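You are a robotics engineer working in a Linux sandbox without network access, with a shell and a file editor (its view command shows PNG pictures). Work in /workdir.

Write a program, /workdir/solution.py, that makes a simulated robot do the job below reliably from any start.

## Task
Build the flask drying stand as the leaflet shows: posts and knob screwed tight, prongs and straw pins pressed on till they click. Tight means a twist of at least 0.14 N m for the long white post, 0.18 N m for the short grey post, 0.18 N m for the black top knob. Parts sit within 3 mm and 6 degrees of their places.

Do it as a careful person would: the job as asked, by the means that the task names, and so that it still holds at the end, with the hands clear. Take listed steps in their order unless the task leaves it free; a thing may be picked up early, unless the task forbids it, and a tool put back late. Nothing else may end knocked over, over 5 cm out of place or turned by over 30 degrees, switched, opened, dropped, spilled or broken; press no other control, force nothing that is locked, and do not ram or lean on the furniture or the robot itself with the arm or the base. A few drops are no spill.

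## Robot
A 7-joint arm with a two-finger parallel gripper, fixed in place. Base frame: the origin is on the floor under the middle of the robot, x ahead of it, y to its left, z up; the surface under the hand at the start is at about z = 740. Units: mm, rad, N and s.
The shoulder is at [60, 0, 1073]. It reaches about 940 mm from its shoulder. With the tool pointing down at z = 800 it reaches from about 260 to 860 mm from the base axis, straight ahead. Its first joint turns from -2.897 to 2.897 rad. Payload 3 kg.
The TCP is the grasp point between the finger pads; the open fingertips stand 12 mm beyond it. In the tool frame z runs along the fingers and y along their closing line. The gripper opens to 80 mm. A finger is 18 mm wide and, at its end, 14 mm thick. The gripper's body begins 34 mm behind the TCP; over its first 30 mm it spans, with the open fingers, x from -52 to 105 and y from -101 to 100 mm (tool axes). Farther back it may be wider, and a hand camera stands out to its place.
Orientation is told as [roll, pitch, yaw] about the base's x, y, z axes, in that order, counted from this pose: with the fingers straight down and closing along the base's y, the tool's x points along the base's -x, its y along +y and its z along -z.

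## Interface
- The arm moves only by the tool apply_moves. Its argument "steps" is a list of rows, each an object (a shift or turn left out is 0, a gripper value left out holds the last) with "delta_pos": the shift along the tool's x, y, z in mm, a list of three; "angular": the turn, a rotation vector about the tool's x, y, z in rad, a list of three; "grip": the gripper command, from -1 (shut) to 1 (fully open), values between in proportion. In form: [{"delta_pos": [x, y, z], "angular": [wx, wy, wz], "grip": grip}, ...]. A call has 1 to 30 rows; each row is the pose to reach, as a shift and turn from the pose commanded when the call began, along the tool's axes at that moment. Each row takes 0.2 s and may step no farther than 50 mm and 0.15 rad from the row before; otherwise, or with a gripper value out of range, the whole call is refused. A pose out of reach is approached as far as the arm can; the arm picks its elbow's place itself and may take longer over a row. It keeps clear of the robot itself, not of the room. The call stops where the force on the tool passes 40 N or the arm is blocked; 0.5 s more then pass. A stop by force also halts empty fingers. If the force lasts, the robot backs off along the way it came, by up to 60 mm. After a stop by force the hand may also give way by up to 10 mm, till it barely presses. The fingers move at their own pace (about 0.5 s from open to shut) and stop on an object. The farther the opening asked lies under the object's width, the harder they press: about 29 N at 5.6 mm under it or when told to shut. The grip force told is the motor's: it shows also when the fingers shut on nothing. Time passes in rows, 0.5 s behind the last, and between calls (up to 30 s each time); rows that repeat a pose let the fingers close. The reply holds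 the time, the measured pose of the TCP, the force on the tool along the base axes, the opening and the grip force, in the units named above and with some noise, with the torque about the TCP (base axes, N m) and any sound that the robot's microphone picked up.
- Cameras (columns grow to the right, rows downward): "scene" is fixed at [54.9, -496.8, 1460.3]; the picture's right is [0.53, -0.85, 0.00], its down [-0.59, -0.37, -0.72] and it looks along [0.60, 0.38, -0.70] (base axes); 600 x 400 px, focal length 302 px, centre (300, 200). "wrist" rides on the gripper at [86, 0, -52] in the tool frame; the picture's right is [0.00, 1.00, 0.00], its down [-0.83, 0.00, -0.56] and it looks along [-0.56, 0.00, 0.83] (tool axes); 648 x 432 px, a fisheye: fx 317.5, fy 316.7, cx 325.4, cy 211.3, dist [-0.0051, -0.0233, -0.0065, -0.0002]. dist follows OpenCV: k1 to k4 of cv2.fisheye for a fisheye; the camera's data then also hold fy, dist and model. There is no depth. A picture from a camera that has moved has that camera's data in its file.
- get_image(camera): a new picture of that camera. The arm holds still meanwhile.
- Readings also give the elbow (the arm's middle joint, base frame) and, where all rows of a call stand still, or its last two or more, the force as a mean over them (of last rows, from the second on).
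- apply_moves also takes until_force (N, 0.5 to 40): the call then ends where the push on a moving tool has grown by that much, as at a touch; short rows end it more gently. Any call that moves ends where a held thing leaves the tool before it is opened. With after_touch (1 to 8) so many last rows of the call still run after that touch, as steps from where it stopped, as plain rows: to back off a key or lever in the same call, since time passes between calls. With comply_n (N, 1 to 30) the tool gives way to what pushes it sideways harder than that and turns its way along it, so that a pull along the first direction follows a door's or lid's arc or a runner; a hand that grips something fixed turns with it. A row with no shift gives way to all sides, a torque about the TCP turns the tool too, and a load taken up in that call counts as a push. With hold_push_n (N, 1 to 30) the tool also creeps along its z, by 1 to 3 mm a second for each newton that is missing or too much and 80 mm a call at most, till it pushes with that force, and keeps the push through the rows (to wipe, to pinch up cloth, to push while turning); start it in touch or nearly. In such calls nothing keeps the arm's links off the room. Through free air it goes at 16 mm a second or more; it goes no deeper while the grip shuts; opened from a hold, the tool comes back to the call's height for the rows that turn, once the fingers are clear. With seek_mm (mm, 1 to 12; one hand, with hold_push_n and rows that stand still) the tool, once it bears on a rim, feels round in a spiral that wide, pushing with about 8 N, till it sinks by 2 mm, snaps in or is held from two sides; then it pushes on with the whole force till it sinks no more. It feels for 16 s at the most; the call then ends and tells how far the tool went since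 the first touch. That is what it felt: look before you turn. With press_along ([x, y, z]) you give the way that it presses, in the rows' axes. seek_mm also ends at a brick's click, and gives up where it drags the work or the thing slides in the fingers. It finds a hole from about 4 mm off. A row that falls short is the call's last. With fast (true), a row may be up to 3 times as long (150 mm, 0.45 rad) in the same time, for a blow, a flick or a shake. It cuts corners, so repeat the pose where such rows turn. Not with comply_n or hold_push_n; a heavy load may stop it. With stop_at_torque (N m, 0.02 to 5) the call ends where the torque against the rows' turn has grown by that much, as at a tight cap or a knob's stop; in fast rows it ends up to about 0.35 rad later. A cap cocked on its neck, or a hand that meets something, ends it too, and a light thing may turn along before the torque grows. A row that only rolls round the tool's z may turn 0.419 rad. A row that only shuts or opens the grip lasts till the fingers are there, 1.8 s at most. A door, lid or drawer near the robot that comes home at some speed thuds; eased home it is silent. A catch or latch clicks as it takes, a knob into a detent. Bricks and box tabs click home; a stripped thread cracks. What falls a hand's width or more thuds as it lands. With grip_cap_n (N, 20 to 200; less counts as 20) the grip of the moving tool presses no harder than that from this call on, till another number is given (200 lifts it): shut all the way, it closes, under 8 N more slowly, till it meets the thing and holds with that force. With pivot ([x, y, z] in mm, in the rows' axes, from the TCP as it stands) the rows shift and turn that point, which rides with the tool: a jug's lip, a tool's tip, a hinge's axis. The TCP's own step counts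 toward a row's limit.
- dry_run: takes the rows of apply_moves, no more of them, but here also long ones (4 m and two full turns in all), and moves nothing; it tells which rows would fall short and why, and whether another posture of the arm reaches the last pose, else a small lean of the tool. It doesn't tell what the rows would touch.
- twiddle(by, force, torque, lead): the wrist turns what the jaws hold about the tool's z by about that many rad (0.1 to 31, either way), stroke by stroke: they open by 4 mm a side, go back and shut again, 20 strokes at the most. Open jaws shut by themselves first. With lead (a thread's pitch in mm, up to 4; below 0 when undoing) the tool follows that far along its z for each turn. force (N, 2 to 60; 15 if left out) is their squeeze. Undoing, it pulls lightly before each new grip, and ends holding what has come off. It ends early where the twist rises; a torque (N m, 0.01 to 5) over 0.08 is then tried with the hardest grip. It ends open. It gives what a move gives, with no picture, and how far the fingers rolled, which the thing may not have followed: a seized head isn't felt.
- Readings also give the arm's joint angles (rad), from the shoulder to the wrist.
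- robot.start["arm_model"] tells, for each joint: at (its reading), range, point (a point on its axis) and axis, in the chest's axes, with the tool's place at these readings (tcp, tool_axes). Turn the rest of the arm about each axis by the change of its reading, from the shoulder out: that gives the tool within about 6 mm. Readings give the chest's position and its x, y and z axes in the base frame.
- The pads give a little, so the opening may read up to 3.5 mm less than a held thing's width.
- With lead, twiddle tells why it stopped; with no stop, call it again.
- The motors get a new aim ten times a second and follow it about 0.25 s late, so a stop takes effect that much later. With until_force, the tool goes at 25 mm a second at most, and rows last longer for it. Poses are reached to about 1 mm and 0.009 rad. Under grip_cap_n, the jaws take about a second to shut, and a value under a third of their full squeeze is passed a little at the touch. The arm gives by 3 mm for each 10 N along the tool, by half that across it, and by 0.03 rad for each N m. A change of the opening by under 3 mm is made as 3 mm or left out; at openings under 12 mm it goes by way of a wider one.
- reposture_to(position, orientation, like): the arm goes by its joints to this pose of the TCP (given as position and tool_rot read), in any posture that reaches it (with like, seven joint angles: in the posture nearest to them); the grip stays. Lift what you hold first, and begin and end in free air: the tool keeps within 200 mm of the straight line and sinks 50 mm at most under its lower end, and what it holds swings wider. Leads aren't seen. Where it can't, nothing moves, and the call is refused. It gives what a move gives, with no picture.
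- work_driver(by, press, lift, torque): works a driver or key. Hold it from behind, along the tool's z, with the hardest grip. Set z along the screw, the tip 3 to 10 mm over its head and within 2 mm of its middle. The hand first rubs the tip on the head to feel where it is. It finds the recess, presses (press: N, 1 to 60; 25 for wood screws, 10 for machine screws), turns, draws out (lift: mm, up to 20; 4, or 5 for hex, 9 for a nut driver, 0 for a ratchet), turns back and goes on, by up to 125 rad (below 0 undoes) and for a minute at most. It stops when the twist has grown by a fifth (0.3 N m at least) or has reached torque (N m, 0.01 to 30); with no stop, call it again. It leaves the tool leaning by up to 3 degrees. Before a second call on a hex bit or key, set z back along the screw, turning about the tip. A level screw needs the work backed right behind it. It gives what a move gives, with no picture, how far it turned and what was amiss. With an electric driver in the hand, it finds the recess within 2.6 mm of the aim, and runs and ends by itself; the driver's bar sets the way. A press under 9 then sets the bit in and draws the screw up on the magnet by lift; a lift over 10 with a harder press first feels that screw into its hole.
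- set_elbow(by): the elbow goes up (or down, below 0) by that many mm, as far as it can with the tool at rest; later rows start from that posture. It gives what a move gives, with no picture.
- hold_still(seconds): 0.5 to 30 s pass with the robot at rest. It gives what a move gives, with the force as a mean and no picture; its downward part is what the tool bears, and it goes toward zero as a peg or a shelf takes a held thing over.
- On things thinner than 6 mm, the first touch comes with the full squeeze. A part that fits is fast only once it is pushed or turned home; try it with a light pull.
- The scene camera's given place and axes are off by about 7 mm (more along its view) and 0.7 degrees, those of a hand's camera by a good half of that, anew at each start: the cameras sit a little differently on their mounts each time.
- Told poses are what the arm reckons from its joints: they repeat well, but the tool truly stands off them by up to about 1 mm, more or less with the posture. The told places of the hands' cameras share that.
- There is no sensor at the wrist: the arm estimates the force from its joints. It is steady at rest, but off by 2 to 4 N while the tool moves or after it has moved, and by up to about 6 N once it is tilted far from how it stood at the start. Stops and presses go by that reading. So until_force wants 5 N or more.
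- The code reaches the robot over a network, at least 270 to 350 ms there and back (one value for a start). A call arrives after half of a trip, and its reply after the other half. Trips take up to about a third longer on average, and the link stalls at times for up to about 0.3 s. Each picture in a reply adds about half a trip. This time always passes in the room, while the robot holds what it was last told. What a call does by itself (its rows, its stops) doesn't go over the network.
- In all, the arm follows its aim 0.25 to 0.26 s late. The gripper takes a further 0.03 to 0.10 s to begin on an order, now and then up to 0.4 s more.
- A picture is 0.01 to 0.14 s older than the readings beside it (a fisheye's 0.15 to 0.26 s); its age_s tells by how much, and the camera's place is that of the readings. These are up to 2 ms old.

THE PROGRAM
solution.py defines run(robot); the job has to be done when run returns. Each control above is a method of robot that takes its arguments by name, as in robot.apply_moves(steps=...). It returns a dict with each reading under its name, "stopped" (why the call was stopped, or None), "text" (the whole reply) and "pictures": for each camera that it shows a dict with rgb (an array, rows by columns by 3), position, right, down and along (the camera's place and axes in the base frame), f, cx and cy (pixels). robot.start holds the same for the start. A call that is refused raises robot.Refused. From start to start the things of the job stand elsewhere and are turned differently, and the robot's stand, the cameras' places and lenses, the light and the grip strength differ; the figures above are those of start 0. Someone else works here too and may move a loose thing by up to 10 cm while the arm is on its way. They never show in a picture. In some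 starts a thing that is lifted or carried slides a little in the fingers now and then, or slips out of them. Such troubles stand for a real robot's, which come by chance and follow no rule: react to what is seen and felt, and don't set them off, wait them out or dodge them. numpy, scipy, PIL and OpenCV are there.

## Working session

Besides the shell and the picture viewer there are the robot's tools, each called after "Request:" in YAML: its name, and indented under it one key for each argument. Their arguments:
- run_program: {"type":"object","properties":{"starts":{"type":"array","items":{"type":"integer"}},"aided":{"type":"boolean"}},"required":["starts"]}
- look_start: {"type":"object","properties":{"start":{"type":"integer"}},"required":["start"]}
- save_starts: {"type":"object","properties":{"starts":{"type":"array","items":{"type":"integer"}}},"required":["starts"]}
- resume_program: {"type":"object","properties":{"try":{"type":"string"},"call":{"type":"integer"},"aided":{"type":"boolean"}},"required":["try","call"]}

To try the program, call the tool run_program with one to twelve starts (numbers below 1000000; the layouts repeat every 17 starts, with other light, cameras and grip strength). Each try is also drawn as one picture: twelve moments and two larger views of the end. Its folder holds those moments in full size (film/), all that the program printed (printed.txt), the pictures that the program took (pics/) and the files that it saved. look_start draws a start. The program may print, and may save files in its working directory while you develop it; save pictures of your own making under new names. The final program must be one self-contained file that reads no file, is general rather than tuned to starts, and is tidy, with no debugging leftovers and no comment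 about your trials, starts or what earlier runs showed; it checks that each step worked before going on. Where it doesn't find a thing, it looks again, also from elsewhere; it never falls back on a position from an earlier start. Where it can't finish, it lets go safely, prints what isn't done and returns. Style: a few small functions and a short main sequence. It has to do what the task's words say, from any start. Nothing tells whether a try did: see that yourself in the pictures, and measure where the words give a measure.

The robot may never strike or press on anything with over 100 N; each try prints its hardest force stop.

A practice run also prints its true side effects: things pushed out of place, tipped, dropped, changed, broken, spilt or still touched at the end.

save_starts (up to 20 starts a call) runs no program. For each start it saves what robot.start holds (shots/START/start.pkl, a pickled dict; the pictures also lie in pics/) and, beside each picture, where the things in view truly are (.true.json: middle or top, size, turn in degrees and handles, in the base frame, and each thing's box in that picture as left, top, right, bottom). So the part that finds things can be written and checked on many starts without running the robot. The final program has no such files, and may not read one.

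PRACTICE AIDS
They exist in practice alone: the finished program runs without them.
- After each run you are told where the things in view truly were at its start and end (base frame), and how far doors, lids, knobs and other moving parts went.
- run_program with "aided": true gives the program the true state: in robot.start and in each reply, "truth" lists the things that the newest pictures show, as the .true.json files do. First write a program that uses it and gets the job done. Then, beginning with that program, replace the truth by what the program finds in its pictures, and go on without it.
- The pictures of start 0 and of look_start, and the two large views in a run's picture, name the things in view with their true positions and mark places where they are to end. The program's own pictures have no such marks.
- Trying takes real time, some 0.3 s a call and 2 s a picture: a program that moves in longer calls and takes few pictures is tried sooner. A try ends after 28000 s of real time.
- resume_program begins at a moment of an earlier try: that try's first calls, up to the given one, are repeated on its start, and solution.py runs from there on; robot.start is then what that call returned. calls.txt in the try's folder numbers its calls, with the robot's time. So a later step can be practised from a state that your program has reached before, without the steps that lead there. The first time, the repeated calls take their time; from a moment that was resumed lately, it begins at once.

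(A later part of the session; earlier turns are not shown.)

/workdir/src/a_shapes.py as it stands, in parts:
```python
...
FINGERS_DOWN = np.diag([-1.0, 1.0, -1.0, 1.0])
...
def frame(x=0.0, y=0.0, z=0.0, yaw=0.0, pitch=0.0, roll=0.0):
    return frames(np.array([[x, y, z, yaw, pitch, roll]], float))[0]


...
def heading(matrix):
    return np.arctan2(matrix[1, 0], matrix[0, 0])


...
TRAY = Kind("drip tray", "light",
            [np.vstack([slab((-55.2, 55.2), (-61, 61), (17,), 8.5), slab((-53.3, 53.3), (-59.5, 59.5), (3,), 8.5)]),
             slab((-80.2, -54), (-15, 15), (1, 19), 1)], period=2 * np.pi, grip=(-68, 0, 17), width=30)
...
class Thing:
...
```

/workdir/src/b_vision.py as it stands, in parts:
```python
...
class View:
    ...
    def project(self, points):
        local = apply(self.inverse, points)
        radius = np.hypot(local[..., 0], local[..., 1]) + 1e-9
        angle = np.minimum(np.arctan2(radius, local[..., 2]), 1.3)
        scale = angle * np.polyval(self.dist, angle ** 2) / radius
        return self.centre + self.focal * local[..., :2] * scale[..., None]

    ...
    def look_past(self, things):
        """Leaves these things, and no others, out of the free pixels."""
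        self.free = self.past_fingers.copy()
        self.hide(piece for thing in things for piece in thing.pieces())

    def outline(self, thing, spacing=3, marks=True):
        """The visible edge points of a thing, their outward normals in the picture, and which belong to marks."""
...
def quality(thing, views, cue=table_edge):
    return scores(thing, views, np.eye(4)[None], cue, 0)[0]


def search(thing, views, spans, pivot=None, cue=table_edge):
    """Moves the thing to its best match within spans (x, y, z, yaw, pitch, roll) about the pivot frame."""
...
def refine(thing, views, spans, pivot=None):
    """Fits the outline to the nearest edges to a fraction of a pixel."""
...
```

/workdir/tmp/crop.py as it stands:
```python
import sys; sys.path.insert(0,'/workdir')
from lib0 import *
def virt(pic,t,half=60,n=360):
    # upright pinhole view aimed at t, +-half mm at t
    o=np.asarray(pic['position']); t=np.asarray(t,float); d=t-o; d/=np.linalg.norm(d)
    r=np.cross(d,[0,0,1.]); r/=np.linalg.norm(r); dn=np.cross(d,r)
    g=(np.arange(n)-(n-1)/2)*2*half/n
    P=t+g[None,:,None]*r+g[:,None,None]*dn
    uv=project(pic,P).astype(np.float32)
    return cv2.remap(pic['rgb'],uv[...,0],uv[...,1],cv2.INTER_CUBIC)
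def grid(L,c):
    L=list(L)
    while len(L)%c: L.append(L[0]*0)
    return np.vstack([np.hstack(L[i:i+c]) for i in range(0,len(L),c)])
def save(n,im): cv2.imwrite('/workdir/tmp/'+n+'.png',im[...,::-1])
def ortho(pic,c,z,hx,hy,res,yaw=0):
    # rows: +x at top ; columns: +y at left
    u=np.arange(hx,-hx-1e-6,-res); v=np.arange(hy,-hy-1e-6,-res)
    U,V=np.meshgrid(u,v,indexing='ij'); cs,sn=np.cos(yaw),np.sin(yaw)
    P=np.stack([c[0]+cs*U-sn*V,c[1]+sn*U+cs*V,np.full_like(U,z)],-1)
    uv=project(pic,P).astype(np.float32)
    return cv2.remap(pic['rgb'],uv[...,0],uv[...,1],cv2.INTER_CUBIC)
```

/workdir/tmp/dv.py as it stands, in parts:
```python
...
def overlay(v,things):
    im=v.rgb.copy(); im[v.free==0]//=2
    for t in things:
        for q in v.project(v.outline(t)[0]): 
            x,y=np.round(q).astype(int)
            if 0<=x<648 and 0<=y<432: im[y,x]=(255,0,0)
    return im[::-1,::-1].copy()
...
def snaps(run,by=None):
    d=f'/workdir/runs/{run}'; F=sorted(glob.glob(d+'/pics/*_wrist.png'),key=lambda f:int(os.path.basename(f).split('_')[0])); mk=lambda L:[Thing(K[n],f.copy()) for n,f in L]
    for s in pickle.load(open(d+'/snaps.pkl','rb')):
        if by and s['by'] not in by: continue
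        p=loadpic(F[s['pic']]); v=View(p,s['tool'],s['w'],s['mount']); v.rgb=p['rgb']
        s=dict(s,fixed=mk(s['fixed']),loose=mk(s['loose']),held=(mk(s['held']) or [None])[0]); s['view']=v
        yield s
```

Request:
run_program:
  starts: [9,10,11,12,13,14,15,16,17,22]

```text
start 9: the program ran to its end; ended at 1292 s after 706 calls; force stops 0; side effects: none; picture: runs/022_start9/film.png
truly, at the start (base frame, mm): white drip tray middle [503.0, -12.0, 750.0], turned -76.0 degrees; green prong tip middle [715.0, 208.0, 752.0], turned -42.0 degrees; green prong tip middle [863.0, 26.0, 752.0], turned 60.0 degrees; green prong tip middle [790.0, -401.0, 752.0], turned 168.0 degrees; green prong tip middle [643.0, -421.0, 752.0], turned 92.0 degrees; brush cup middle [699.0, 311.0, 776.0], turned -162.0 degrees; green lid dish middle [722.0, -564.0, 750.0], turned 37.0 degrees; seal hanger middle [462.0, -549.0, 750.0], turned 10.0 degrees; flask prong middle [431.0, 154.0, 809.0], turned -15.0 degrees; flask prong middle [841.0, 129.0, 809.0], turned -30.0 degrees; flask prong middle [711.0, -431.0, 809.0], turned 17.0 degrees; flask prong middle [475.0, -335.0, 809.0], turned 16.0 degrees; straw pin middle [761.0, 107.0, 790.0], turned -96.0 degrees; straw pin middle [714.0, 149.0, 790.0], turned -121.0 degrees; long white post middle [644.0, -305.0, 795.0], turned 5.0 degrees; short grey post middle [551.0, -240.0, 782.0], turned -133.0 degrees
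truly, at the end (base frame, mm): white drip tray middle [683.0, -120.0, 758.0], turned -91.0 degrees; green prong tip middle [681.0, -8.0, 918.0], turned -50.0 degrees; green prong tip middle [771.0, -9.0, 918.0], turned -152.0 degrees; green prong tip middle [769.0, -233.0, 918.0], turned 108.0 degrees; green prong tip middle [679.0, -232.0, 918.0], turned 115.0 degrees; brush cup middle [675.0, -119.0, 814.0], turned -150.0 degrees; green lid dish middle [765.0, -121.0, 866.0], turned 167.0 degrees; seal hanger middle [753.0, -120.0, 938.0], turned -92.0 degrees; flask prong middle [681.0, -8.0, 848.0], turned -61.0 degrees; flask prong middle [771.0, -9.0, 848.0], turned 18.0 degrees; flask prong middle [769.0, -233.0, 848.0], turned -10.0 degrees; flask prong middle [679.0, -232.0, 848.0], turned 73.0 degrees; straw pin middle [666.0, -176.0, 828.0], turned -37.0 degrees; straw pin middle [668.0, -64.0, 828.0], turned 179.0 degrees; long white post middle [765.0, -121.0, 833.0], turned 22.0 degrees; short grey post middle [765.0, -121.0, 918.0], turned -168.0 degrees
Setback: the prong tip does not go on.
Setback: the prong tip is not where it was.
The stand is built.

start 10: the program ran to its end; ended at 1720 s after 943 calls; force stops 0; side effects: none; picture: runs/022_start10/film.png
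truly, at the start (base frame, mm): white drip tray middle [466.0, 69.0, 750.0], turned -171.0 degrees; green prong tip middle [798.0, 91.0, 752.0], turned 66.0 degrees; green prong tip middle [594.0, -208.0, 752.0], turned -169.0 degrees; green prong tip middle [562.0, -288.0, 752.0], turned -11.0 degrees; green prong tip middle [787.0, -504.0, 752.0], turned -13.0 degrees; brush cup middle [856.0, -24.0, 776.0], turned -107.0 degrees; green lid dish middle [486.0, -421.0, 750.0], turned -44.0 degrees; seal hanger middle [656.0, -520.0, 750.0], turned -6.0 degrees; flask prong middle [668.0, 123.0, 809.0], turned -156.0 degrees; flask prong middle [800.0, 217.0, 809.0], turned 147.0 degrees; flask prong middle [906.0, -275.0, 809.0], turned 65.0 degrees; flask prong middle [640.0, -618.0, 809.0], turned 114.0 degrees; straw pin middle [763.0, -1.0, 790.0], turned -73.0 degrees; straw pin middle [803.0, 46.0, 790.0], turned -92.0 degrees; long white post middle [817.0, -427.0, 795.0], turned -83.0 degrees; short grey post middle [609.0, -117.0, 782.0], turned 23.0 degrees
truly, at the end (base frame, mm): white drip tray middle [733.0, -220.0, 758.0], turned -90.0 degrees; green prong tip middle [819.0, -107.0, 918.0], turned 21.0 degrees; green prong tip middle [731.0, -331.0, 918.0], turned 127.0 degrees; green prong tip middle [821.0, -331.0, 918.0], turned 43.0 degrees; green prong tip middle [729.0, -108.0, 918.0], turned -7.0 degrees; brush cup middle [725.0, -220.0, 814.0], turned -83.0 degrees; green lid dish middle [815.0, -219.0, 866.0], turned -15.0 degrees; seal hanger middle [821.0, -229.0, 938.0], turned 31.0 degrees; flask prong middle [731.0, -331.0, 848.0], turned -153.0 degrees; flask prong middle [729.0, -107.0, 848.0], turned 113.0 degrees; flask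 prong middle [819.0, -107.0, 848.0], turned 146.0 degrees; flask prong middle [821.0, -331.0, 848.0], turned -172.0 degrees; straw pin middle [717.0, -276.0, 828.0], turned 163.0 degrees; straw pin middle [717.0, -164.0, 828.0], turned -141.0 degrees; long white post middle [815.0, -219.0, 833.0], turned 130.0 degrees; short grey post middle [815.0, -219.0, 918.0], turned -10.0 degrees
Setback: the prong tip does not go on.
Setback: the prong tip does not go on.
The stand is built.

start 11: the program ran to its end; ended at 1147 s after 599 calls; force stops 0; side effects: none; picture: runs/022_start11/film.png
truly, at the start (base frame, mm): white drip tray middle [479.0, 337.0, 750.0], turned 104.0 degrees; green prong tip middle [586.0, 186.0, 752.0], turned -24.0 degrees; green prong tip middle [781.0, 304.0, 752.0], turned 133.0 degrees; green prong tip middle [731.0, -414.0, 752.0], turned -158.0 degrees; green prong tip middle [846.0, -251.0, 752.0], turned -123.0 degrees; brush cup middle [526.0, 74.0, 776.0], turned -170.0 degrees; green lid dish middle [545.0, -156.0, 750.0], turned 106.0 degrees; seal hanger middle [573.0, -529.0, 750.0], turned -105.0 degrees; flask prong middle [588.0, -50.0, 809.0], turned -99.0 degrees; flask prong middle [850.0, 362.0, 809.0], turned -23.0 degrees; flask prong middle [841.0, -353.0, 809.0], turned 119.0 degrees; flask prong middle [487.0, -305.0, 809.0], turned 1.0 degrees; straw pin middle [853.0, 81.0, 790.0], turned -57.0 degrees; straw pin middle [634.0, 286.0, 790.0], turned -121.0 degrees; long white post middle [651.0, -340.0, 795.0], turned -72.0 degrees; short grey post middle [859.0, -31.0, 782.0], turned -152.0 degrees
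truly, at the end (base frame, mm): white drip tray middle [682.0, -20.0, 758.0], turned -90.0 degrees; green prong tip middle [771.0, 93.0, 918.0], turned 43.0 degrees; green prong tip middle [681.0, 92.0, 918.0], turned 117.0 degrees; green prong tip middle [681.0, -132.0, 918.0], turned -139.0 degrees; green prong tip middle [771.0, -131.0, 918.0], turned -136.0 degrees; brush cup middle [677.0, -20.0, 814.0], turned 169.0 degrees; green lid dish middle [766.0, -20.0, 866.0], turned 112.0 degrees; seal hanger middle [755.0, -19.0, 938.0], turned -91.0 degrees; flask prong middle [681.0, 93.0, 848.0], turned -106.0 degrees; flask prong middle [771.0, 93.0, 848.0], turned -150.0 degrees; flask prong middle [771.0, -131.0, 848.0], turned -56.0 degrees; flask prong middle [681.0, -131.0, 848.0], turned 56.0 degrees; straw pin middle [668.0, -75.0, 828.0], turned 109.0 degrees; straw pin middle [668.0, 37.0, 828.0], turned 168.0 degrees; long white post middle [766.0, -19.0, 833.0], turned -44.0 degrees; short grey post middle [766.0, -19.0, 918.0], turned 179.0 degrees
The stand is built.

start 12: the program ran to its end; ended at 870 s after 304 calls; force stops 2, the hardest at 58 N; side effects: none; picture: runs/022_start12/film.png
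truly, at the start (base frame, mm): white drip tray middle [406.0, 0.0, 750.0], turned -9.0 degrees; green prong tip middle [529.0, 244.0, 752.0], turned 124.0 degrees; green prong tip middle [576.0, 262.0, 752.0], turned -164.0 degrees; green prong tip middle [865.0, -248.0, 752.0], turned -109.0 degrees; green prong tip middle [535.0, -277.0, 752.0], turned -104.0 degrees; brush cup middle [438.0, 403.0, 776.0], turned 156.0 degrees; green lid dish middle [563.0, -148.0, 750.0], turned -105.0 degrees; seal hanger middle [380.0, -273.0, 750.0], turned -110.0 degrees; flask prong middle [592.0, 386.0, 809.0], turned -57.0 degrees; flask prong middle [849.0, 272.0, 809.0], turned 43.0 degrees; flask prong middle [785.0, -221.0, 809.0], turned 120.0 degrees; flask prong middle [749.0, -300.0, 809.0], turned -120.0 degrees; straw pin middle [636.0, 273.0, 790.0], turned -86.0 degrees; straw pin middle [697.0, 403.0, 790.0], turned -115.0 degrees; long white post middle [735.0, -154.0, 795.0], turned 52.0 degrees; short grey post middle [552.0, 101.0, 782.0], turned 8.0 degrees
truly, at the end (base frame, mm): white drip tray middle [353.0, 230.0, 750.0], turned -32.0 degrees; green prong tip middle [529.0, 244.0, 752.0], turned 124.0 degrees; green prong tip middle [576.0, 262.0, 752.0], turned -164.0 degrees; green prong tip middle [535.0, -277.0, 752.0], turned -104.0 degrees; brush cup middle [438.0, 403.0, 776.0], turned 156.0 degrees; green lid dish middle [563.0, -148.0, 750.0], turned -105.0 degrees; seal hanger middle [380.0, -273.0, 750.0], turned -110.0 degrees; flask prong middle [592.0, 386.0, 809.0], turned -57.0 degrees; flask prong middle [849.0, 272.0, 809.0], turned 43.0 degrees; flask prong middle [785.0, -221.0, 809.0], turned 120.0 degrees; flask prong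 middle [749.0, -300.0, 809.0], turned -120.0 degrees; straw pin middle [636.0, 273.0, 790.0], turned -86.0 degrees; straw pin middle [697.0, 403.0, 790.0], turned -115.0 degrees; long white post middle [735.0, -154.0, 795.0], turned 52.0 degrees; short grey post middle [441.0, 314.0, 752.0], turned -175.0 degrees; black top knob middle [648.0, -261.0, 751.0], turned -80.0 degrees
Setback: the drip tray slid in the fingers.
Setback: the drip tray slid in the fingers.
Setback: the arm met something on its way.
Setback: the arm met something on its way.
Setback: the tray does not go into its slot.
Not done: drip tray, long white post, lid dish, short grey post, seal hanger, top knob, brush cup, straw pin, straw pin, flask prong, flask prong, flask prong, flask prong, prong tip, prong tip, prong tip, prong tip.

start 13: the program ran to its end; ended at 1339 s after 704 calls; force stops 0; side effects: none; picture: runs/022_start13/film.png
truly, at the start (base frame, mm): white drip tray middle [357.0, 454.0, 750.0], turned 133.0 degrees; green prong tip middle [604.0, 56.0, 752.0], turned 149.0 degrees; green prong tip middle [627.0, 336.0, 752.0], turned -63.0 degrees; green prong tip middle [747.0, -104.0, 752.0], turned -69.0 degrees; green prong tip middle [553.0, -264.0, 752.0], turned -32.0 degrees; brush cup middle [566.0, 530.0, 776.0], turned -121.0 degrees; green lid dish middle [478.0, 146.0, 750.0], turned 163.0 degrees; seal hanger middle [534.0, -376.0, 750.0], turned 10.0 degrees; flask prong middle [807.0, 368.0, 809.0], turned -168.0 degrees; flask prong middle [771.0, 287.0, 809.0], turned 45.0 degrees; flask prong middle [680.0, -171.0, 809.0], turned -80.0 degrees; flask prong middle [593.0, -82.0, 809.0], turned -99.0 degrees; straw pin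 middle [603.0, 230.0, 790.0], turned -94.0 degrees; straw pin middle [853.0, 297.0, 790.0], turned -86.0 degrees; long white post middle [854.0, 6.0, 795.0], turned 26.0 degrees; short grey post middle [832.0, -382.0, 782.0], turned -99.0 degrees
truly, at the end (base frame, mm): white drip tray middle [684.0, 81.0, 758.0], turned -90.0 degrees; green prong tip middle [681.0, -32.0, 918.0], turned -85.0 degrees; green prong tip middle [770.0, 193.0, 918.0], turned -69.0 degrees; green prong tip middle [771.0, -31.0, 918.0], turned -20.0 degrees; green prong tip middle [680.0, 193.0, 918.0], turned 13.0 degrees; brush cup middle [676.0, 80.0, 814.0], turned -170.0 degrees; green lid dish middle [766.0, 81.0, 866.0], turned 165.0 degrees; seal hanger middle [771.0, 91.0, 938.0], turned 151.0 degrees; flask prong middle [770.0, 193.0, 848.0], turned 92.0 degrees; flask prong middle [680.0, 192.0, 848.0], turned 9.0 degrees; flask prong middle [771.0, -31.0, 848.0], turned 12.0 degrees; flask prong middle [681.0, -32.0, 848.0], turned -73.0 degrees; straw pin middle [668.0, 24.0, 828.0], turned -63.0 degrees; straw pin middle [667.0, 136.0, 828.0], turned -121.0 degrees; long white post middle [765.0, 81.0, 833.0], turned 25.0 degrees; short grey post middle [765.0, 81.0, 918.0], turned 163.0 degrees
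Setback: the lid dish is not where it was.
Setback: the drip tray slid in the fingers.
Setback: the drip tray slipped out of the fingers.
Setback: the long white post slid in the fingers.
The stand is built.

start 14: the program ran to its end; ended at 1076 s after 574 calls; force stops 0; side effects: none; picture: runs/022_start14/film.png
truly, at the start (base frame, mm): white drip tray middle [486.0, 339.0, 750.0], turned 179.0 degrees; green prong tip middle [626.0, 313.0, 752.0], turned 158.0 degrees; green prong tip middle [534.0, 100.0, 752.0], turned 5.0 degrees; green prong tip middle [597.0, -391.0, 752.0], turned -71.0 degrees; green prong tip middle [506.0, -249.0, 752.0], turned 77.0 degrees; brush cup middle [774.0, 315.0, 776.0], turned 12.0 degrees; green lid dish middle [714.0, -393.0, 750.0], turned -30.0 degrees; seal hanger middle [465.0, -63.0, 750.0], turned 14.0 degrees; flask prong middle [400.0, 115.0, 809.0], turned 113.0 degrees; flask prong middle [597.0, 202.0, 809.0], turned 166.0 degrees; flask prong middle [857.0, -126.0, 809.0], turned -177.0 degrees; flask prong middle [872.0, -391.0, 809.0], turned -156.0 degrees; straw pin middle [649.0, 203.0, 790.0], turned -119.0 degrees; straw pin middle [810.0, 200.0, 790.0], turned -120.0 degrees; long white post middle [614.0, -274.0, 795.0], turned 79.0 degrees; short grey post middle [725.0, -268.0, 782.0], turned -171.0 degrees
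truly, at the end (base frame, mm): white drip tray middle [685.0, -21.0, 758.0], turned -90.0 degrees; green prong tip middle [682.0, 92.0, 918.0], turned 141.0 degrees; green prong tip middle [772.0, 91.0, 918.0], turned 48.0 degrees; green prong tip middle [681.0, -132.0, 918.0], turned -46.0 degrees; green prong tip middle [770.0, -133.0, 918.0], turned 45.0 degrees; brush cup middle [677.0, -20.0, 814.0], turned 16.0 degrees; green lid dish middle [767.0, -21.0, 866.0], turned -1.0 degrees; seal hanger middle [772.0, -32.0, 938.0], turned 31.0 degrees; flask prong middle [680.0, -132.0, 848.0], turned 114.0 degrees; flask prong middle [772.0, 91.0, 848.0], turned -159.0 degrees; flask prong middle [770.0, -133.0, 848.0], turned -10.0 degrees; flask prong middle [682.0, 92.0, 848.0], turned -129.0 degrees; straw pin middle [668.0, -76.0, 828.0], turned 102.0 degrees; straw pin middle [669.0, 36.0, 828.0], turned 178.0 degrees; long white post middle [766.0, -21.0, 833.0], turned 103.0 degrees; short grey post middle [766.0, -21.0, 918.0], turned 176.0 degrees
The stand is built.

start 15: the program ran to its end; ended at 404 s after 165 calls; force stops 0; side effects: none; picture: runs/022_start15/film.png
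truly, at the start (base frame, mm): white drip tray middle [414.0, 188.0, 750.0], turned 81.0 degrees; green prong tip middle [624.0, 336.0, 752.0], turned -116.0 degrees; green prong tip middle [782.0, 400.0, 752.0], turned -164.0 degrees; green prong tip middle [760.0, -346.0, 752.0], turned -14.0 degrees; green prong tip middle [327.0, -115.0, 752.0], turned 122.0 degrees; brush cup middle [602.0, 467.0, 776.0], turned -40.0 degrees; green lid dish middle [505.0, -422.0, 750.0], turned -66.0 degrees; seal hanger middle [442.0, -106.0, 750.0], turned 142.0 degrees; flask prong middle [830.0, 377.0, 809.0], turned 5.0 degrees; flask prong middle [836.0, 288.0, 809.0], turned -59.0 degrees; flask prong middle [628.0, -251.0, 809.0], turned 47.0 degrees; flask prong middle [721.0, -257.0, 809.0], turned -4.0 degrees; straw pin middle [620.0, 281.0, 790.0], turned -66.0 degrees; straw pin middle [721.0, 320.0, 790.0], turned -80.0 degrees; long white post middle [743.0, -200.0, 795.0], turned 71.0 degrees; short grey post middle [744.0, -123.0, 782.0], turned -88.0 degrees
truly, at the end (base frame, mm): white drip tray middle [445.0, 234.0, 750.0], turned -59.0 degrees; green prong tip middle [624.0, 336.0, 752.0], turned -116.0 degrees; green prong tip middle [782.0, 400.0, 752.0], turned -164.0 degrees; green prong tip middle [760.0, -346.0, 752.0], turned -14.0 degrees; green prong tip middle [327.0, -115.0, 752.0], turned 122.0 degrees; brush cup middle [602.0, 467.0, 776.0], turned -40.0 degrees; green lid dish middle [505.0, -422.0, 750.0], turned -66.0 degrees; seal hanger middle [442.0, -106.0, 750.0], turned 142.0 degrees; flask prong middle [830.0, 377.0, 809.0], turned 5.0 degrees; flask prong middle [836.0, 288.0, 809.0], turned -59.0 degrees; flask prong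 middle [628.0, -251.0, 809.0], turned 47.0 degrees; flask prong middle [721.0, -257.0, 809.0], turned -4.0 degrees; straw pin middle [620.0, 281.0, 790.0], turned -66.0 degrees; straw pin middle [721.0, 320.0, 790.0], turned -80.0 degrees; long white post middle [743.0, -200.0, 795.0], turned 71.0 degrees; short grey post middle [744.0, -123.0, 782.0], turned -88.0 degrees
Setback: the drip tray slid in the fingers.
Setback: the drip tray is not where it was.
Setback: the drip tray slid in the fingers.
Setback: the drip tray slid in the fingers.
Setback: the drip tray slid in the fingers.
Not done: drip tray, long white post, lid dish, short grey post, seal hanger, top knob, brush cup, straw pin, straw pin, flask prong, flask prong, flask prong, flask prong, prong tip, prong tip, prong tip, prong tip.

start 16: the program ran to its end; ended at 1046 s after 569 calls; force stops 0; side effects: none; picture: runs/022_start16/film.png
truly, at the start (base frame, mm): white drip tray middle [455.0, 222.0, 750.0], turned 115.0 degrees; green prong tip middle [554.0, 82.0, 752.0], turned 1.0 degrees; green prong tip middle [707.0, 258.0, 752.0], turned -6.0 degrees; green prong tip middle [722.0, -433.0, 752.0], turned -106.0 degrees; green prong tip middle [758.0, -218.0, 752.0], turned 31.0 degrees; brush cup middle [619.0, 348.0, 776.0], turned -136.0 degrees; green lid dish middle [464.0, -33.0, 750.0], turned 110.0 degrees; seal hanger middle [632.0, -281.0, 750.0], turned 1.0 degrees; flask prong middle [695.0, 340.0, 809.0], turned -161.0 degrees; flask prong middle [637.0, 240.0, 809.0], turned 5.0 degrees; flask prong middle [853.0, -50.0, 809.0], turned -20.0 degrees; flask prong middle [553.0, -132.0, 809.0], turned -122.0 degrees; straw pin middle [611.0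, 178.0, 790.0], turned -84.0 degrees; straw pin middle [710.0, 202.0, 790.0], turned -86.0 degrees; long white post middle [846.0, -351.0, 795.0], turned -74.0 degrees; short grey post middle [469.0, -255.0, 782.0], turned -48.0 degrees
truly, at the end (base frame, mm): white drip tray middle [684.0, -19.0, 758.0], turned -90.0 degrees; green prong tip middle [680.0, -132.0, 918.0], turned -10.0 degrees; green prong tip middle [770.0, 92.0, 918.0], turned 19.0 degrees; green prong tip middle [680.0, 92.0, 918.0], turned -65.0 degrees; green prong tip middle [770.0, -132.0, 918.0], turned 59.0 degrees; brush cup middle [676.0, -20.0, 814.0], turned -120.0 degrees; green lid dish middle [765.0, -19.0, 866.0], turned 102.0 degrees; seal hanger middle [753.0, -20.0, 938.0], turned -89.0 degrees; flask prong middle [680.0, 92.0, 848.0], turned 148.0 degrees; flask prong middle [770.0, 92.0, 848.0], turned 40.0 degrees; flask prong middle [770.0, -132.0, 848.0], turned 54.0 degrees; flask prong middle [680.0, -132.0, 848.0], turned -88.0 degrees; straw pin middle [668.0, -76.0, 828.0], turned 28.0 degrees; straw pin middle [667.0, 36.0, 828.0], turned -141.0 degrees; long white post middle [765.0, -20.0, 833.0], turned 108.0 degrees; short grey post middle [765.0, -20.0, 918.0], turned 10.0 degrees
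The stand is built.

start 17: the program ran to its end; ended at 478 s after 198 calls; force stops 0; side effects: none; picture: runs/022_start17/film.png
truly, at the start (base frame, mm): white drip tray middle [501.0, 343.0, 750.0], turned 53.0 degrees; green prong tip middle [877.0, 295.0, 752.0], turned -163.0 degrees; green prong tip middle [721.0, 297.0, 752.0], turned -58.0 degrees; green prong tip middle [649.0, -300.0, 752.0], turned 76.0 degrees; green prong tip middle [548.0, 51.0, 752.0], turned 33.0 degrees; brush cup middle [781.0, 181.0, 776.0], turned 166.0 degrees; green lid dish middle [539.0, -73.0, 750.0], turned -103.0 degrees; seal hanger middle [741.0, -319.0, 750.0], turned 48.0 degrees; flask prong middle [578.0, 171.0, 809.0], turned 19.0 degrees; flask prong middle [787.0, 279.0, 809.0], turned 68.0 degrees; flask prong middle [539.0, -266.0, 809.0], turned 100.0 degrees; flask prong middle [487.0, -398.0, 809.0], turned 78.0 degrees; straw pin middle [671.0, 197.0, 790.0], turned -56.0 degrees; straw pin middle [718.0, 249.0, 790.0], turned -124.0 degrees; long white post middle [624.0, -440.0, 795.0], turned 20.0 degrees; short grey post middle [650.0, -210.0, 782.0], turned -50.0 degrees
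truly, at the end (base frame, mm): white drip tray middle [470.0, 308.0, 750.0], turned -54.0 degrees; green prong tip middle [877.0, 295.0, 752.0], turned -163.0 degrees; green prong tip middle [721.0, 297.0, 752.0], turned -58.0 degrees; green prong tip middle [649.0, -300.0, 752.0], turned 76.0 degrees; green prong tip middle [479.0, 147.0, 752.0], turned 36.0 degrees; brush cup middle [781.0, 181.0, 776.0], turned 166.0 degrees; green lid dish middle [384.0, -260.0, 750.0], turned -134.0 degrees; seal hanger middle [741.0, -319.0, 750.0], turned 48.0 degrees; flask prong middle [578.0, 171.0, 809.0], turned 19.0 degrees; flask prong middle [787.0, 279.0, 809.0], turned 68.0 degrees; flask prong middle [539.0, -266.0, 809.0], turned 100.0 degrees; flask prong middle [487.0, -398.0, 809.0], turned 78.0 degrees; straw pin middle [671.0, 197.0, 790.0], turned -56.0 degrees; straw pin middle [718.0, 249.0, 790.0], turned -124.0 degrees; long white post middle [624.0, -440.0, 795.0], turned 20.0 degrees; short grey post middle [650.0, -210.0, 782.0], turned -50.0 degrees
Setback: the drip tray slid in the fingers.
Setback: the drip tray slid in the fingers.
Setback: the drip tray slipped out of the fingers.
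Setback: the drip tray slid in the fingers.
Setback: the drip tray slid in the fingers.
Not done: drip tray, long white post, lid dish, short grey post, seal hanger, top knob, brush cup, straw pin, straw pin, flask prong, flask prong, flask prong, flask prong, prong tip, prong tip, prong tip, prong tip.

start 22: the program ran to its end; ended at 623 s after 261 calls; force stops 0; side effects: none; picture: runs/022_start22/film.png
truly, at the start (base frame, mm): white drip tray middle [432.0, 73.0, 750.0], turned 102.0 degrees; green prong tip middle [660.0, 100.0, 752.0], turned 4.0 degrees; green prong tip middle [578.0, -39.0, 752.0], turned -6.0 degrees; green prong tip middle [623.0, -614.0, 752.0], turned 10.0 degrees; green prong tip middle [419.0, -359.0, 752.0], turned 168.0 degrees; brush cup middle [520.0, 272.0, 776.0], turned 27.0 degrees; green lid dish middle [524.0, -283.0, 750.0], turned -83.0 degrees; seal hanger middle [836.0, -423.0, 750.0], turned 95.0 degrees; flask prong middle [563.0, 24.0, 809.0], turned 164.0 degrees; flask prong middle [581.0, 93.0, 809.0], turned 97.0 degrees; flask prong middle [847.0, -178.0, 809.0], turned 57.0 degrees; flask prong middle [599.0, -451.0, 809.0], turned -45.0 degrees; straw pin middle [779.0, 71.0, 790.0], turned -56.0 degrees; straw pin middle [686.0, 202.0, 790.0], turned -58.0 degrees; long white post middle [764.0, -520.0, 795.0], turned -114.0 degrees; short grey post middle [592.0, -147.0, 782.0], turned 164.0 degrees
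truly, at the end (base frame, mm): white drip tray middle [424.0, -515.0, 750.0], turned -145.0 degrees; green prong tip middle [660.0, 100.0, 752.0], turned 4.0 degrees; green prong tip middle [529.0, 170.0, 752.0], turned 119.0 degrees; green prong tip middle [623.0, -614.0, 752.0], turned 10.0 degrees; green prong tip middle [419.0, -359.0, 752.0], turned 168.0 degrees; brush cup middle [520.0, 272.0, 776.0], turned 27.0 degrees; green lid dish middle [524.0, -283.0, 750.0], turned -83.0 degrees; seal hanger middle [836.0, -423.0, 750.0], turned 95.0 degrees; flask prong middle [563.0, 24.0, 809.0], turned 164.0 degrees; flask prong middle [624.0, 315.0, 809.0], turned 75.0 degrees; flask prong middle [672.0, -381.0, 809.0], turned -92.0 degrees; flask prong middle [599.0, -451.0, 809.0], turned -45.0 degrees; straw pin middle [779.0, 71.0, 790.0], turned -56.0 degrees; straw pin middle [686.0, 202.0, 790.0], turned -58.0 degrees; long white post middle [764.0, -520.0, 795.0], turned -114.0 degrees; short grey post middle [335.0, -285.0, 782.0], turned 133.0 degrees
Setback: the drip tray slid in the fingers.
Setback: the drip tray slid in the fingers.
Setback: the drip tray slid in the fingers.
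Setback: the drip tray slid in the fingers.
Setback: the drip tray slid in the fingers.
Not done: drip tray, long white post, lid dish, short grey post, seal hanger, top knob, brush cup, straw pin, straw pin, flask prong, flask prong, flask prong, flask prong, prong tip, prong tip, prong tip, prong tip.
```

```bash
cd /workdir/tmp && cat > t14.py <<'E'
from dv import *
ims=[]
for st in (9,10,11,12,13,14,15,16,17,22):
  for s in snaps(f'022_start{st}',['line_up','set_aside']):
    if s['held'].kind is not TRAY: continue
    v=s['view']; taken=s['tool']@s['held'].frame; v.look_past([]); about=frame(*s['tool'][:3,3],heading(s['tool']@FINGERS_DOWN))
    steady, slid = Thing(TRAY, taken), Thing(TRAY, frame(z=-8) @ taken)
    q0=quality(steady,[v],any_edge)
    search(steady, [v], (2.1, 0, 0, 0, 0, 0), about, any_edge)
    search(slid, [v], (3, 1, 9, 0, 0, 0), about, any_edge)
    refine(slid, [v], (1.5, 1, 3, 0.03, 0.02, 0), about)
    inv=np.linalg.inv(about); d=lambda x:(inv@x.frame)[:3,3]-(inv@taken)[:3,3]
    print(st,s['pic'],s['by'][:4],'rel %.1f'%abs(heading(inv@taken)),'z %d'%s['tool'][2,3],'q0 %.2f'%q0,'%.1f %.2f'%(d(steady)[0],quality(steady,[v],any_edge)),d(slid).round(1),'tilt %.2f'%np.arcsin((inv@slid.frame)[0,2]),'%.2f'%quality(slid,[v],any_edge))
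    if s['by']=='line_up' and st in (12,15,17,22) and len([1 for i in ims if i[0]==st])<1: ims.append((st,overlay(v,[Thing(TRAY,taken)])))
save('a',tile([i[1] for i in ims],2))
E
python t14.py
```

```text
9 19 line rel 0.0 z 890 q0 0.81 0.0 0.81 [ 0.5  0.1 -3.5] tilt 0.05 0.82
9 20 line rel 0.0 z 768 q0 0.92 0.0 0.92 [ 0.7  0.1 -3.3] tilt 0.04 0.93
10 25 line rel 0.0 z 889 q0 0.82 -0.5 0.85 [-0.   0.7 -3.9] tilt 0.05 0.90
10 26 line rel 0.0 z 767 q0 0.90 -0.5 0.91 [ 0.9  0.9 -4. ] tilt 0.05 0.93
11 25 line rel 0.0 z 890 q0 0.72 2.1 0.80 [ 1.6 -0.7 -3.3] tilt 0.05 0.83
11 26 line rel 0.0 z 767 q0 0.92 0.0 0.92 [-0.7 -0.2 -3.1] tilt 0.05 0.93
12 19 line rel 0.0 z 889 q0 0.69 -0.5 0.70 [ 0.5  1.7 -4.7] tilt 0.06 0.79
12 20 set_ rel 0.0 z 788 q0 0.87 -0.5 0.90 [-1.1 -1.1  0.9] tilt -0.00 0.93
12 41 line rel 0.0 z 890 q0 0.68 0.0 0.68 [ 1.7  1.4 -4.9] tilt 0.05 0.78
12 42 set_ rel 0.0 z 788 q0 0.28 2.1 0.32 [ 6.9 -1.7 -2.1] tilt -0.01 0.78
12 103 line rel 0.0 z 889 q0 0.79 0.0 0.79 [ 1.   0.1 -2.2] tilt 0.02 0.90
12 104 line rel 0.0 z 767 q0 0.91 -0.5 0.91 [-0.2 -0.3 -0.1] tilt 0.00 0.91
12 105 set_ rel 0.0 z 788 q0 0.86 0.5 0.88 [ 0.7 -0.8  1.2] tilt -0.02 0.90
13 27 line rel 0.0 z 890 q0 0.70 0.5 0.70 [ 1.6  0.7 -8.1] tilt 0.09 0.73
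13 28 line rel 0.0 z 767 q0 0.82 -0.0 0.82 [ 0.3 -0.3 -8.5] tilt 0.10 0.93
13 29 set_ rel 0.0 z 787 q0 0.17 -1.0 0.19 [  0.5  -0.3 -16.8] tilt -0.01 0.58
13 38 line rel 0.0 z 890 q0 0.75 0.5 0.77 [ 1.7  1.3 -4.8] tilt 0.05 0.77
13 39 line rel 0.0 z 766 q0 0.90 0.5 0.91 [ 1.3  0.7 -3.2] tilt 0.04 0.92
14 19 line rel 3.1 z 889 q0 0.78 1.6 0.82 [0.7 1.  0.3] tilt 0.00 0.94
14 20 line rel 3.1 z 766 q0 0.95 0.5 0.96 [ 0.8 -0.5 -0.1] tilt 0.00 0.97
15 13 line rel 0.0 z 890 q0 0.64 -2.1 0.71 [-0.6  1.8 -3.9] tilt 0.04 0.82
15 14 set_ rel 0.0 z 786 q0 0.81 1.1 0.87 [1.6 0.3 0.4] tilt -0.01 0.87
15 31 line rel 0.0 z 889 q0 0.70 -0.5 0.72 [ 0.6  1.4 -3.5] tilt 0.04 0.82
15 32 set_ rel 0.0 z 786 q0 0.87 0.5 0.88 [ 1.1  0.2 -0. ] tilt -0.01 0.88
15 41 line rel 0.0 z 889 q0 0.69 -1.1 0.72 [ 0.7  1.7 -3. ] tilt 0.03 0.82
15 42 set_ rel 0.0 z 787 q0 0.86 1.1 0.90 [ 0.9 -0.4 -0.6] tilt 0.00 0.91
15 51 line rel 0.0 z 890 q0 0.69 0.0 0.69 [ 0.6  1.8 -3.1] tilt 0.04 0.81
15 52 set_ rel 0.0 z 787 q0 0.88 0.5 0.91 [ 1.2 -0.1 -0.2] tilt -0.00 0.92
16 22 line rel 0.0 z 889 q0 0.62 -1.6 0.83 [-1.4  0.5 -3.7] tilt 0.05 0.85
16 23 line rel 0.0 z 767 q0 0.90 -0.5 0.91 [-0.6  0.  -3.4] tilt 0.05 0.94
17 19 line rel 0.0 z 890 q0 0.49 -2.1 0.66 [-2.2  1.3 -4.2] tilt 0.06 0.83
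17 20 set_ rel 0.0 z 787 q0 0.58 2.1 0.89 [ 1.9 -0.2  0.9] tilt -0.01 0.90
17 29 line rel 0.0 z 889 q0 0.69 -1.1 0.73 [-1.1  0.8 -3.3] tilt 0.06 0.82
17 30 set_ rel 0.0 z 785 q0 0.76 1.6 0.90 [2.5 0.2 0.1] tilt -0.01 0.90
17 47 line rel 0.0 z 889 q0 0.66 -1.0 0.71 [-1.5  0.5 -3.5] tilt 0.06 0.80
17 48 set_ rel 0.0 z 786 q0 0.76 -1.0 0.80 [-0.3  0.9 -5.7] tilt 0.06 0.91
17 57 line rel 0.0 z 890 q0 0.63 -1.6 0.78 [-1.6  0.6 -3.7] tilt 0.06 0.87
17 58 set_ rel 0.0 z 786 q0 0.75 1.6 0.86 [2.  0.5 0.7] tilt -0.02 0.88
22 28 line rel 0.0 z 890 q0 0.64 -1.1 0.68 [-0.9  1.  -3.9] tilt 0.05 0.80
22 29 set_ rel 0.0 z 787 q0 0.88 0.0 0.88 [ 0.5  0.2 -0.1] tilt -0.00 0.93
22 38 line rel 0.0 z 889 q0 0.73 0.5 0.73 [ 1.2  1.3 -3. ] tilt 0.04 0.81
22 39 line rel 0.0 z 765 q0 0.81 -0.0 0.81 [ 0.4  1.7 -3.2] tilt 0.04 0.93
22 40 set_ rel 0.0 z 787 q0 0.81 -0.5 0.81 [-0.6 -1.3 -0.5] tilt 0.00 0.93
22 49 line rel 0.0 z 890 q0 0.74 0.0 0.74 [ 0.3  0.5 -3.6] tilt 0.05 0.80
22 50 line rel 0.0 z 767 q0 0.74 0.5 0.81 [ 1.2  1.4 -3.4] tilt 0.04 0.93
22 51 set_ rel 0.0 z 788 q0 0.76 -0.5 0.85 [-1.  -0.9 -0.4] tilt 0.01 0.94
22 60 line rel 0.0 z 890 q0 0.67 0.5 0.67 [ 0.6  1.2 -3.1] tilt 0.05 0.80
22 61 set_ rel 0.0 z 787 q0 0.79 -1.0 0.80 [-0.3 -1.  -0.4] tilt 0.00 0.93
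22 70 line rel 0.0 z 889 q0 0.68 -0.5 0.68 [-0.6  0.9 -5. ] tilt 0.07 0.77
22 71 set_ rel 0.0 z 787 q0 0.83 -1.1 0.86 [ 0.  -0.5 -2. ] tilt 0.02 0.94
```

View /workdir/tmp/a.png

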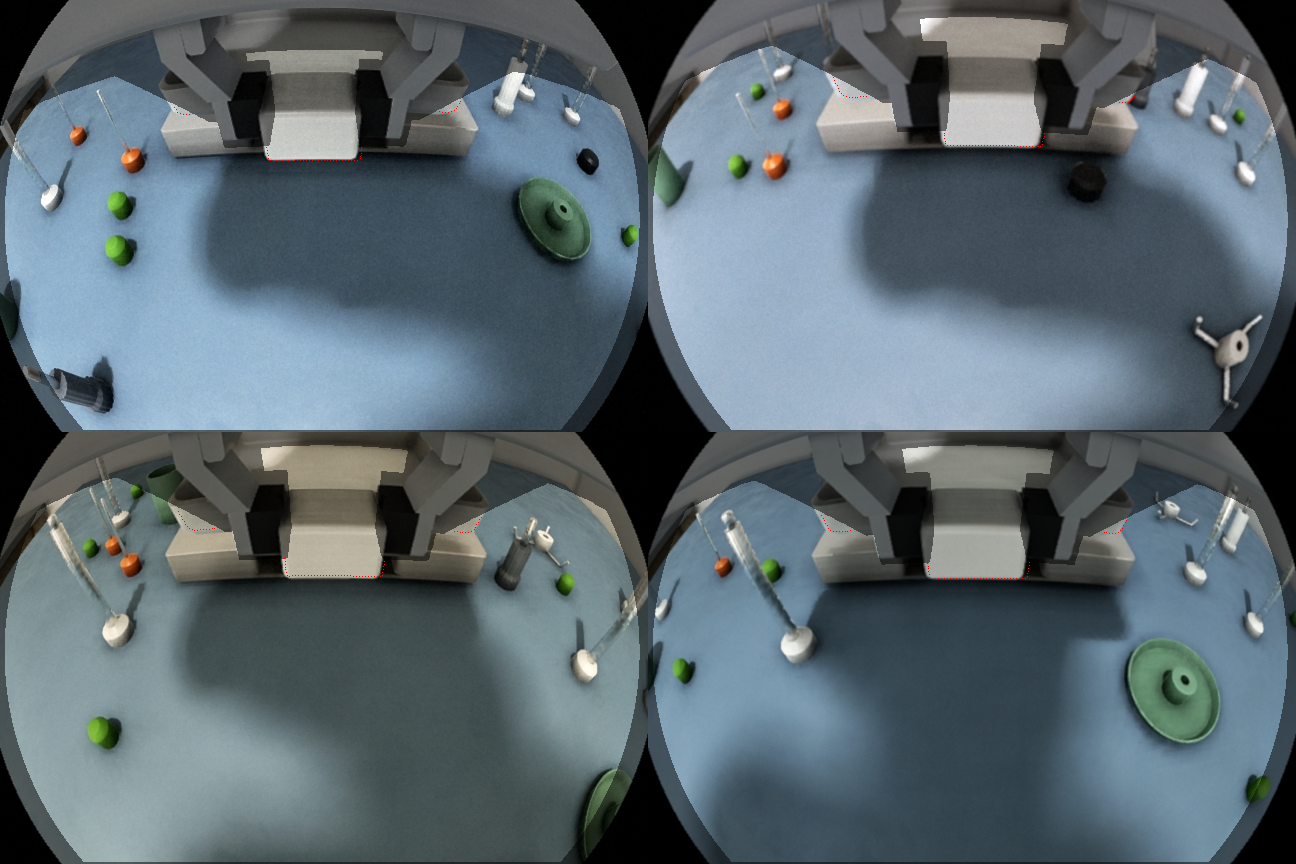

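```bash
cd /workdir/tmp && cat > t14.py <<'E'
from dv import *
ims=[]
for st,pic in ((9,20),(16,23),(13,28)):
  for s in snaps(f'022_start{st}',['line_up']):
    if s['pic']!=pic: continue
    v=s['view']; t=Thing(TRAY,s['tool']@s['held'].frame); v.look_past([])
    im=cv2.resize(v.rgb,None,fx=3,fy=3,interpolation=cv2.INTER_CUBIC); im=np.clip(im*1.5,0,255).astype(np.uint8)
    for q in v.project(v.outline(t)[0]): cv2.circle(im,tuple(np.round(q*3+1).astype(int)),1,(255,0,0),-1)
    ims.append(im[::-1,::-1][120:520,450:1500])
    break
save('a',tile(ims,1))
E
python t14.py; W=200 ./before 022_start12 "met something" 14; W=200 ./before 022_start12 "met something" 6 3;
```

```text
[ 172 p 60 t 461.1] > carry_out (0, 'drip tray')
[ 172 p 60 t 461.1] > fetch 
[ 172 p 60 t 461.1] > pick_up ('drip tray', ([350.02, 236.1 , 740. ]), (0.08, 0), ([339.87, 168.86, 757.68, 1.42, 0.08]), ([627.85, 80.45, 767.68, 0. , 0.08]), 9)
[ 173 p 60 t 492.8] apply 1 [ 709.7 199.5 1060.7] [ 0. 0. -0.6] F [0. 0. 0.] Tz 0.14 w 48.0 j [-0.96 0.52 1.29 0.61] 
[ 174 p 60 t 498.0] apply 22 [340. 168.2 951.7] [0. 0.08 1.42] F [ 0. -1. 2.] Tz 0.18 w 48.0 j [-0.89 -0.7 0.98 -0.33] 
[ 175 p 60 t 499.5] apply 3 [339.8 168.9 878. ] [-0. 0.08 1.42] F [0. 0. 0.] Tz 0.05 w 48.0 j [-1.09 -0.75 0.65 -0.33] 
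[ 176 p 60 t 501.1] set_e 0 {'by': 100} [340.1 168.3 877.8] [0. 0.08 1.42] F [ 0. -0. 0.] Tz 0.1 w 48.0 j [-0.73 -0.49 0.56 -0.51] 
[ 177 p 61 t 501.1] pic
[ 177 p 61 t 501.1] < target [353.57 240.36 740. ] 1.411
[ 178 p 61 t 503.5] apply 5 [343. 173. 803.] [0. 0.08 1.41] F [0. 0. 0.] Tz 0.14 w 48.0 j [-0.67 0.09 0.22 -0.88] 
[ 179 p 62 t 503.5] pic
[ 179 p 62 t 503.5] < target [357.5 240.24 740. ] 1.354
[ 180 p 62 t 505.8] apply 4 [344.4 174.3 775.5] [-0.01 0.07 1.36] F [ 0. -2. 20.] Tz 0.32 w 48.0 j [-0.38 0.38 0.12 -1.04] 
[ 181 p 62 t 507.0] apply 3 [344.9 174.7 776.7] [-0.01 0.07 1.35] F [ 0. -1. -0.] Tz 0.12 w 48.0 j [-0.39 0.38 0.12 -1.03] stopped in row 2: the force on the tool passed its limit at 58 N (the reading
[ 181 p 62 t 507.0] ! pick_up the arm met something on its way
[ 181 p 62 t 507.0] ! fetch the arm met something on its way
[ 179 p 62 t 503.5] pic
[ 179 p 62 t 503.5] < target [357.5 240.24 740. ] 1.354
[ 180 p 62 t 505.8] apply 4 [344.4 174.3 775.5] [-0.01 0.07 1.36] F [ 0. -2. 20.] Tz 0.32 w 48.0 j [-0.38 0.38 0.12 -1.04] 
[ 181 p 62 t 507.0] apply 3 [344.9 174.7 776.7] [-0.01 0.07 1.35] F [ 0. -1. -0.] Tz 0.12 w 48.0 j [-0.39 0.38 0.12 -1.03] stopped in row 2: the force on the tool passed its limit at 58 N (the reading
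[ 181 p 62 t 507.0] ! pick_up the arm met something on its way
[ 181 p 62 t 507.0] ! fetch the arm met something on its way
[ 181 p 62 t 507.0] ! carry_out the arm met something on its way
[ 181 p 62 t 507.0] > recover 
```

View /workdir/tmp/a.png

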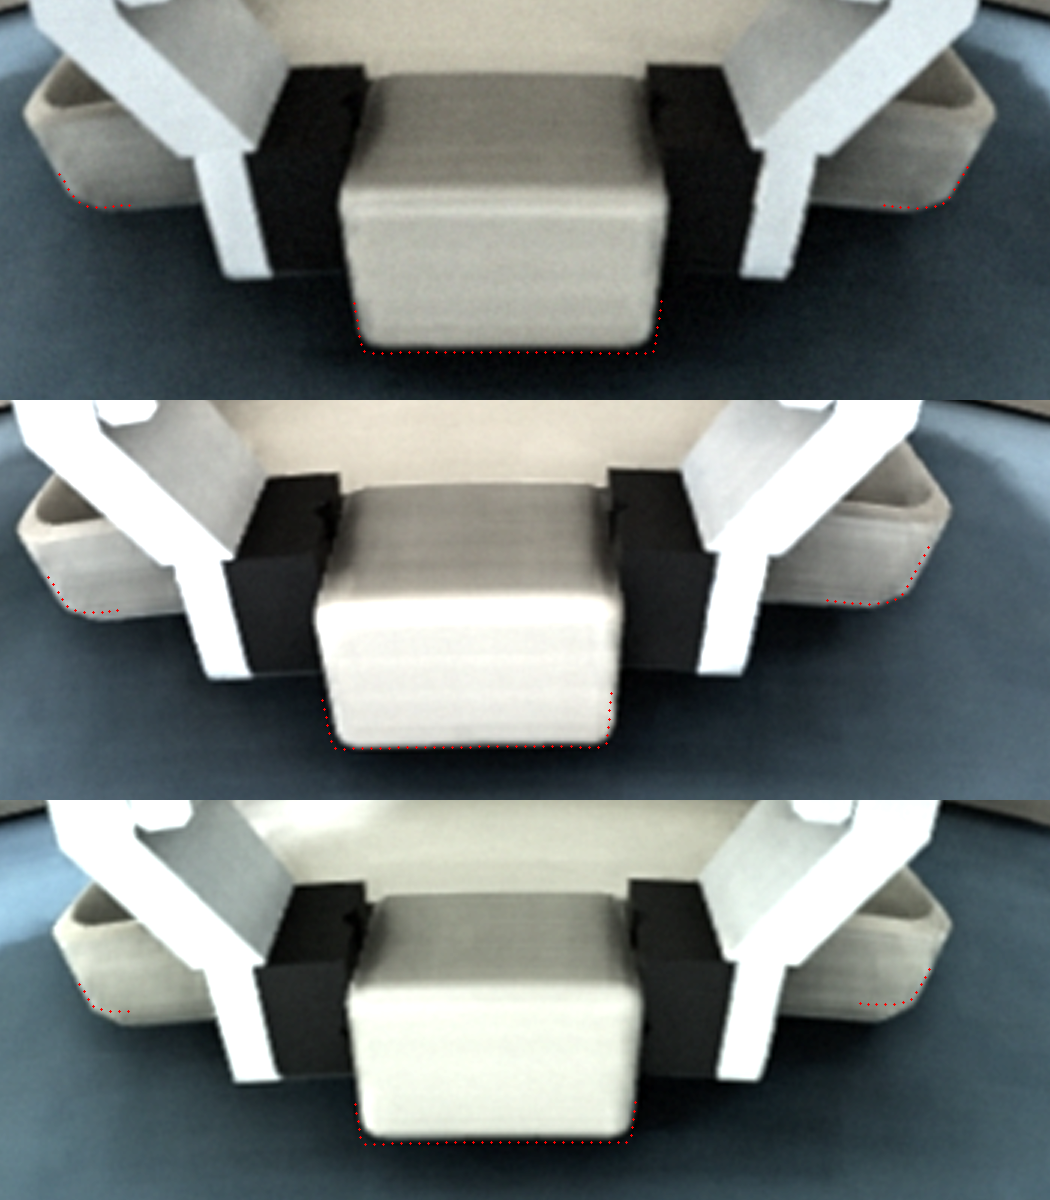

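```bash
cd /workdir/tmp && grep -E "pick_up|set_aside|\] !|grey post|drip tray|thud|take_stock" ../runs/022_start12/log.txt | sed -E 's/ +/ /g; s/array//g' | cut -c1-210 | head -48
```

```text
[ 22 p 10 t 38.5] > take_stock 
[ 22 p 10 t 38.5] < drip tray [407.4 12.79 740. ] 1.42
[ 22 p 10 t 38.5] < short grey post [551.4 102.15 740. ] 0.0
[ 22 p 10 t 38.5] > carry_out (0, 'drip tray')
[ 22 p 10 t 38.5] > pick_up ('short grey post', ([551.4 , 102.15, 740. ]), (0, 0), ([551.4 , 102.15, 793. , 0.2 , 0. ]), ([408. , 244. , 793. , 0.61, 0. ]), 25)
[ 31 p 12 t 81.8] > set_aside 
[ 37 p 13 t 92.5] > pick_up ('top knob', ([866.29, 2.42, 740. ]), (-0.08, 0), ([866.29, 2.42, 755.68, -0.17, -0.08]), ([ 648. , -260. , 755.68, -0.24, -0.08]), 12)
[ 46 p 15 t 111.8] > set_aside 
[ 52 p 16 t 124.4] > pick_up ('drip tray', ([407.4 , 12.79, 740. ]), (0, 0), ([397.26, -54.45, 757. , 1.42, 0. ]), ([627.93, 80.55, 767. , 0. , 0. ]), 11)
[ 63 p 19 t 144.9] ! line_up the drip tray slid in the fingers
[ 63 p 19 t 144.9] ! carry_out the drip tray slid in the fingers
[ 64 p 19 t 147.2] > set_aside 
[ 70 p 20 t 160.2] > take_stock 
[ 112 p 38 t 274.6] < drip tray [549.61 531.74 740. ] -0.4
[ 112 p 38 t 274.6] < short grey post [ 647.09 -259.27 740. ] 0.0
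[ 112 p 38 t 274.6] > carry_out (0, 'drip tray')
[ 112 p 38 t 274.6] > pick_up ('drip tray', ([549.61, 531.74, 740. ]), (0, 0), ([486.88, 557.97, 757. , -0.4 , 0. ]), ([627.8 , 80.58, 767. , 0. , 0. ]), 11)
[ 123 p 41 t 325.6] ! line_up the drip tray slid in the fingers
[ 123 p 41 t 325.6] ! carry_out the drip tray slid in the fingers
[ 124 p 41 t 328.5] > set_aside 
[ 130 p 42 t 342.1] > take_stock 
[ 172 p 60 t 461.1] < drip tray [350.02 236.1 740. ] 1.42
[ 172 p 60 t 461.1] < short grey post [ 647. -259.53 740. ] 0.0
[ 172 p 60 t 461.1] > carry_out (0, 'drip tray')
[ 172 p 60 t 461.1] > pick_up ('drip tray', ([350.02, 236.1 , 740. ]), (0.08, 0), ([339.87, 168.86, 757.68, 1.42, 0.08]), ([627.85, 80.45, 767.68, 0. , 0.08]), 9)
[ 181 p 62 t 507.0] ! pick_up the arm met something on its way
[ 181 p 62 t 507.0] ! fetch the arm met something on its way
[ 181 p 62 t 507.0] ! carry_out the arm met something on its way
[ 183 p 62 t 510.7] > take_stock 
[ 225 p 80 t 621.8] < drip tray [350.87 238.96 740. ] 1.4
[ 225 p 80 t 621.8] < short grey post [ 646.77 -259.59 740. ] 0.0
[ 225 p 80 t 621.8] > carry_out (0, 'drip tray')
[ 225 p 80 t 621.8] > pick_up ('drip tray', ([350.87, 238.96, 740. ]), (0.08, 0), ([339.52, 171.92, 757.68, 1.4 , 0.08]), ([627.92, 80.44, 767.68, -0. , 0.08]), 9)
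[ 233 p 82 t 666.5] ! pick_up the arm met something on its way
[ 233 p 82 t 666.5] ! fetch the arm met something on its way
[ 233 p 82 t 666.5] ! carry_out the arm met something on its way
[ 235 p 82 t 669.1] > take_stock 
[ 277 p100 t 788.3] < drip tray [356.31 236.7 740. ] 1.3
[ 277 p100 t 788.3] < short grey post [ 647.06 -259.84 740. ] 0.0
[ 277 p100 t 788.3] > carry_out (0, 'drip tray')
[ 277 p100 t 788.3] > pick_up ('drip tray', ([356.31, 236.7 , 740. ]), (0.08, 0), ([338.24, 171.14, 757.68, 1.3 , 0.08]), ([627.81, 80.36, 767.68, -0. , 0.08]), 9)
[ 296 p104 t 852.4] ! carry_out the tray does not go into its slot
[ 297 p104 t 854.0] > set_aside 
```

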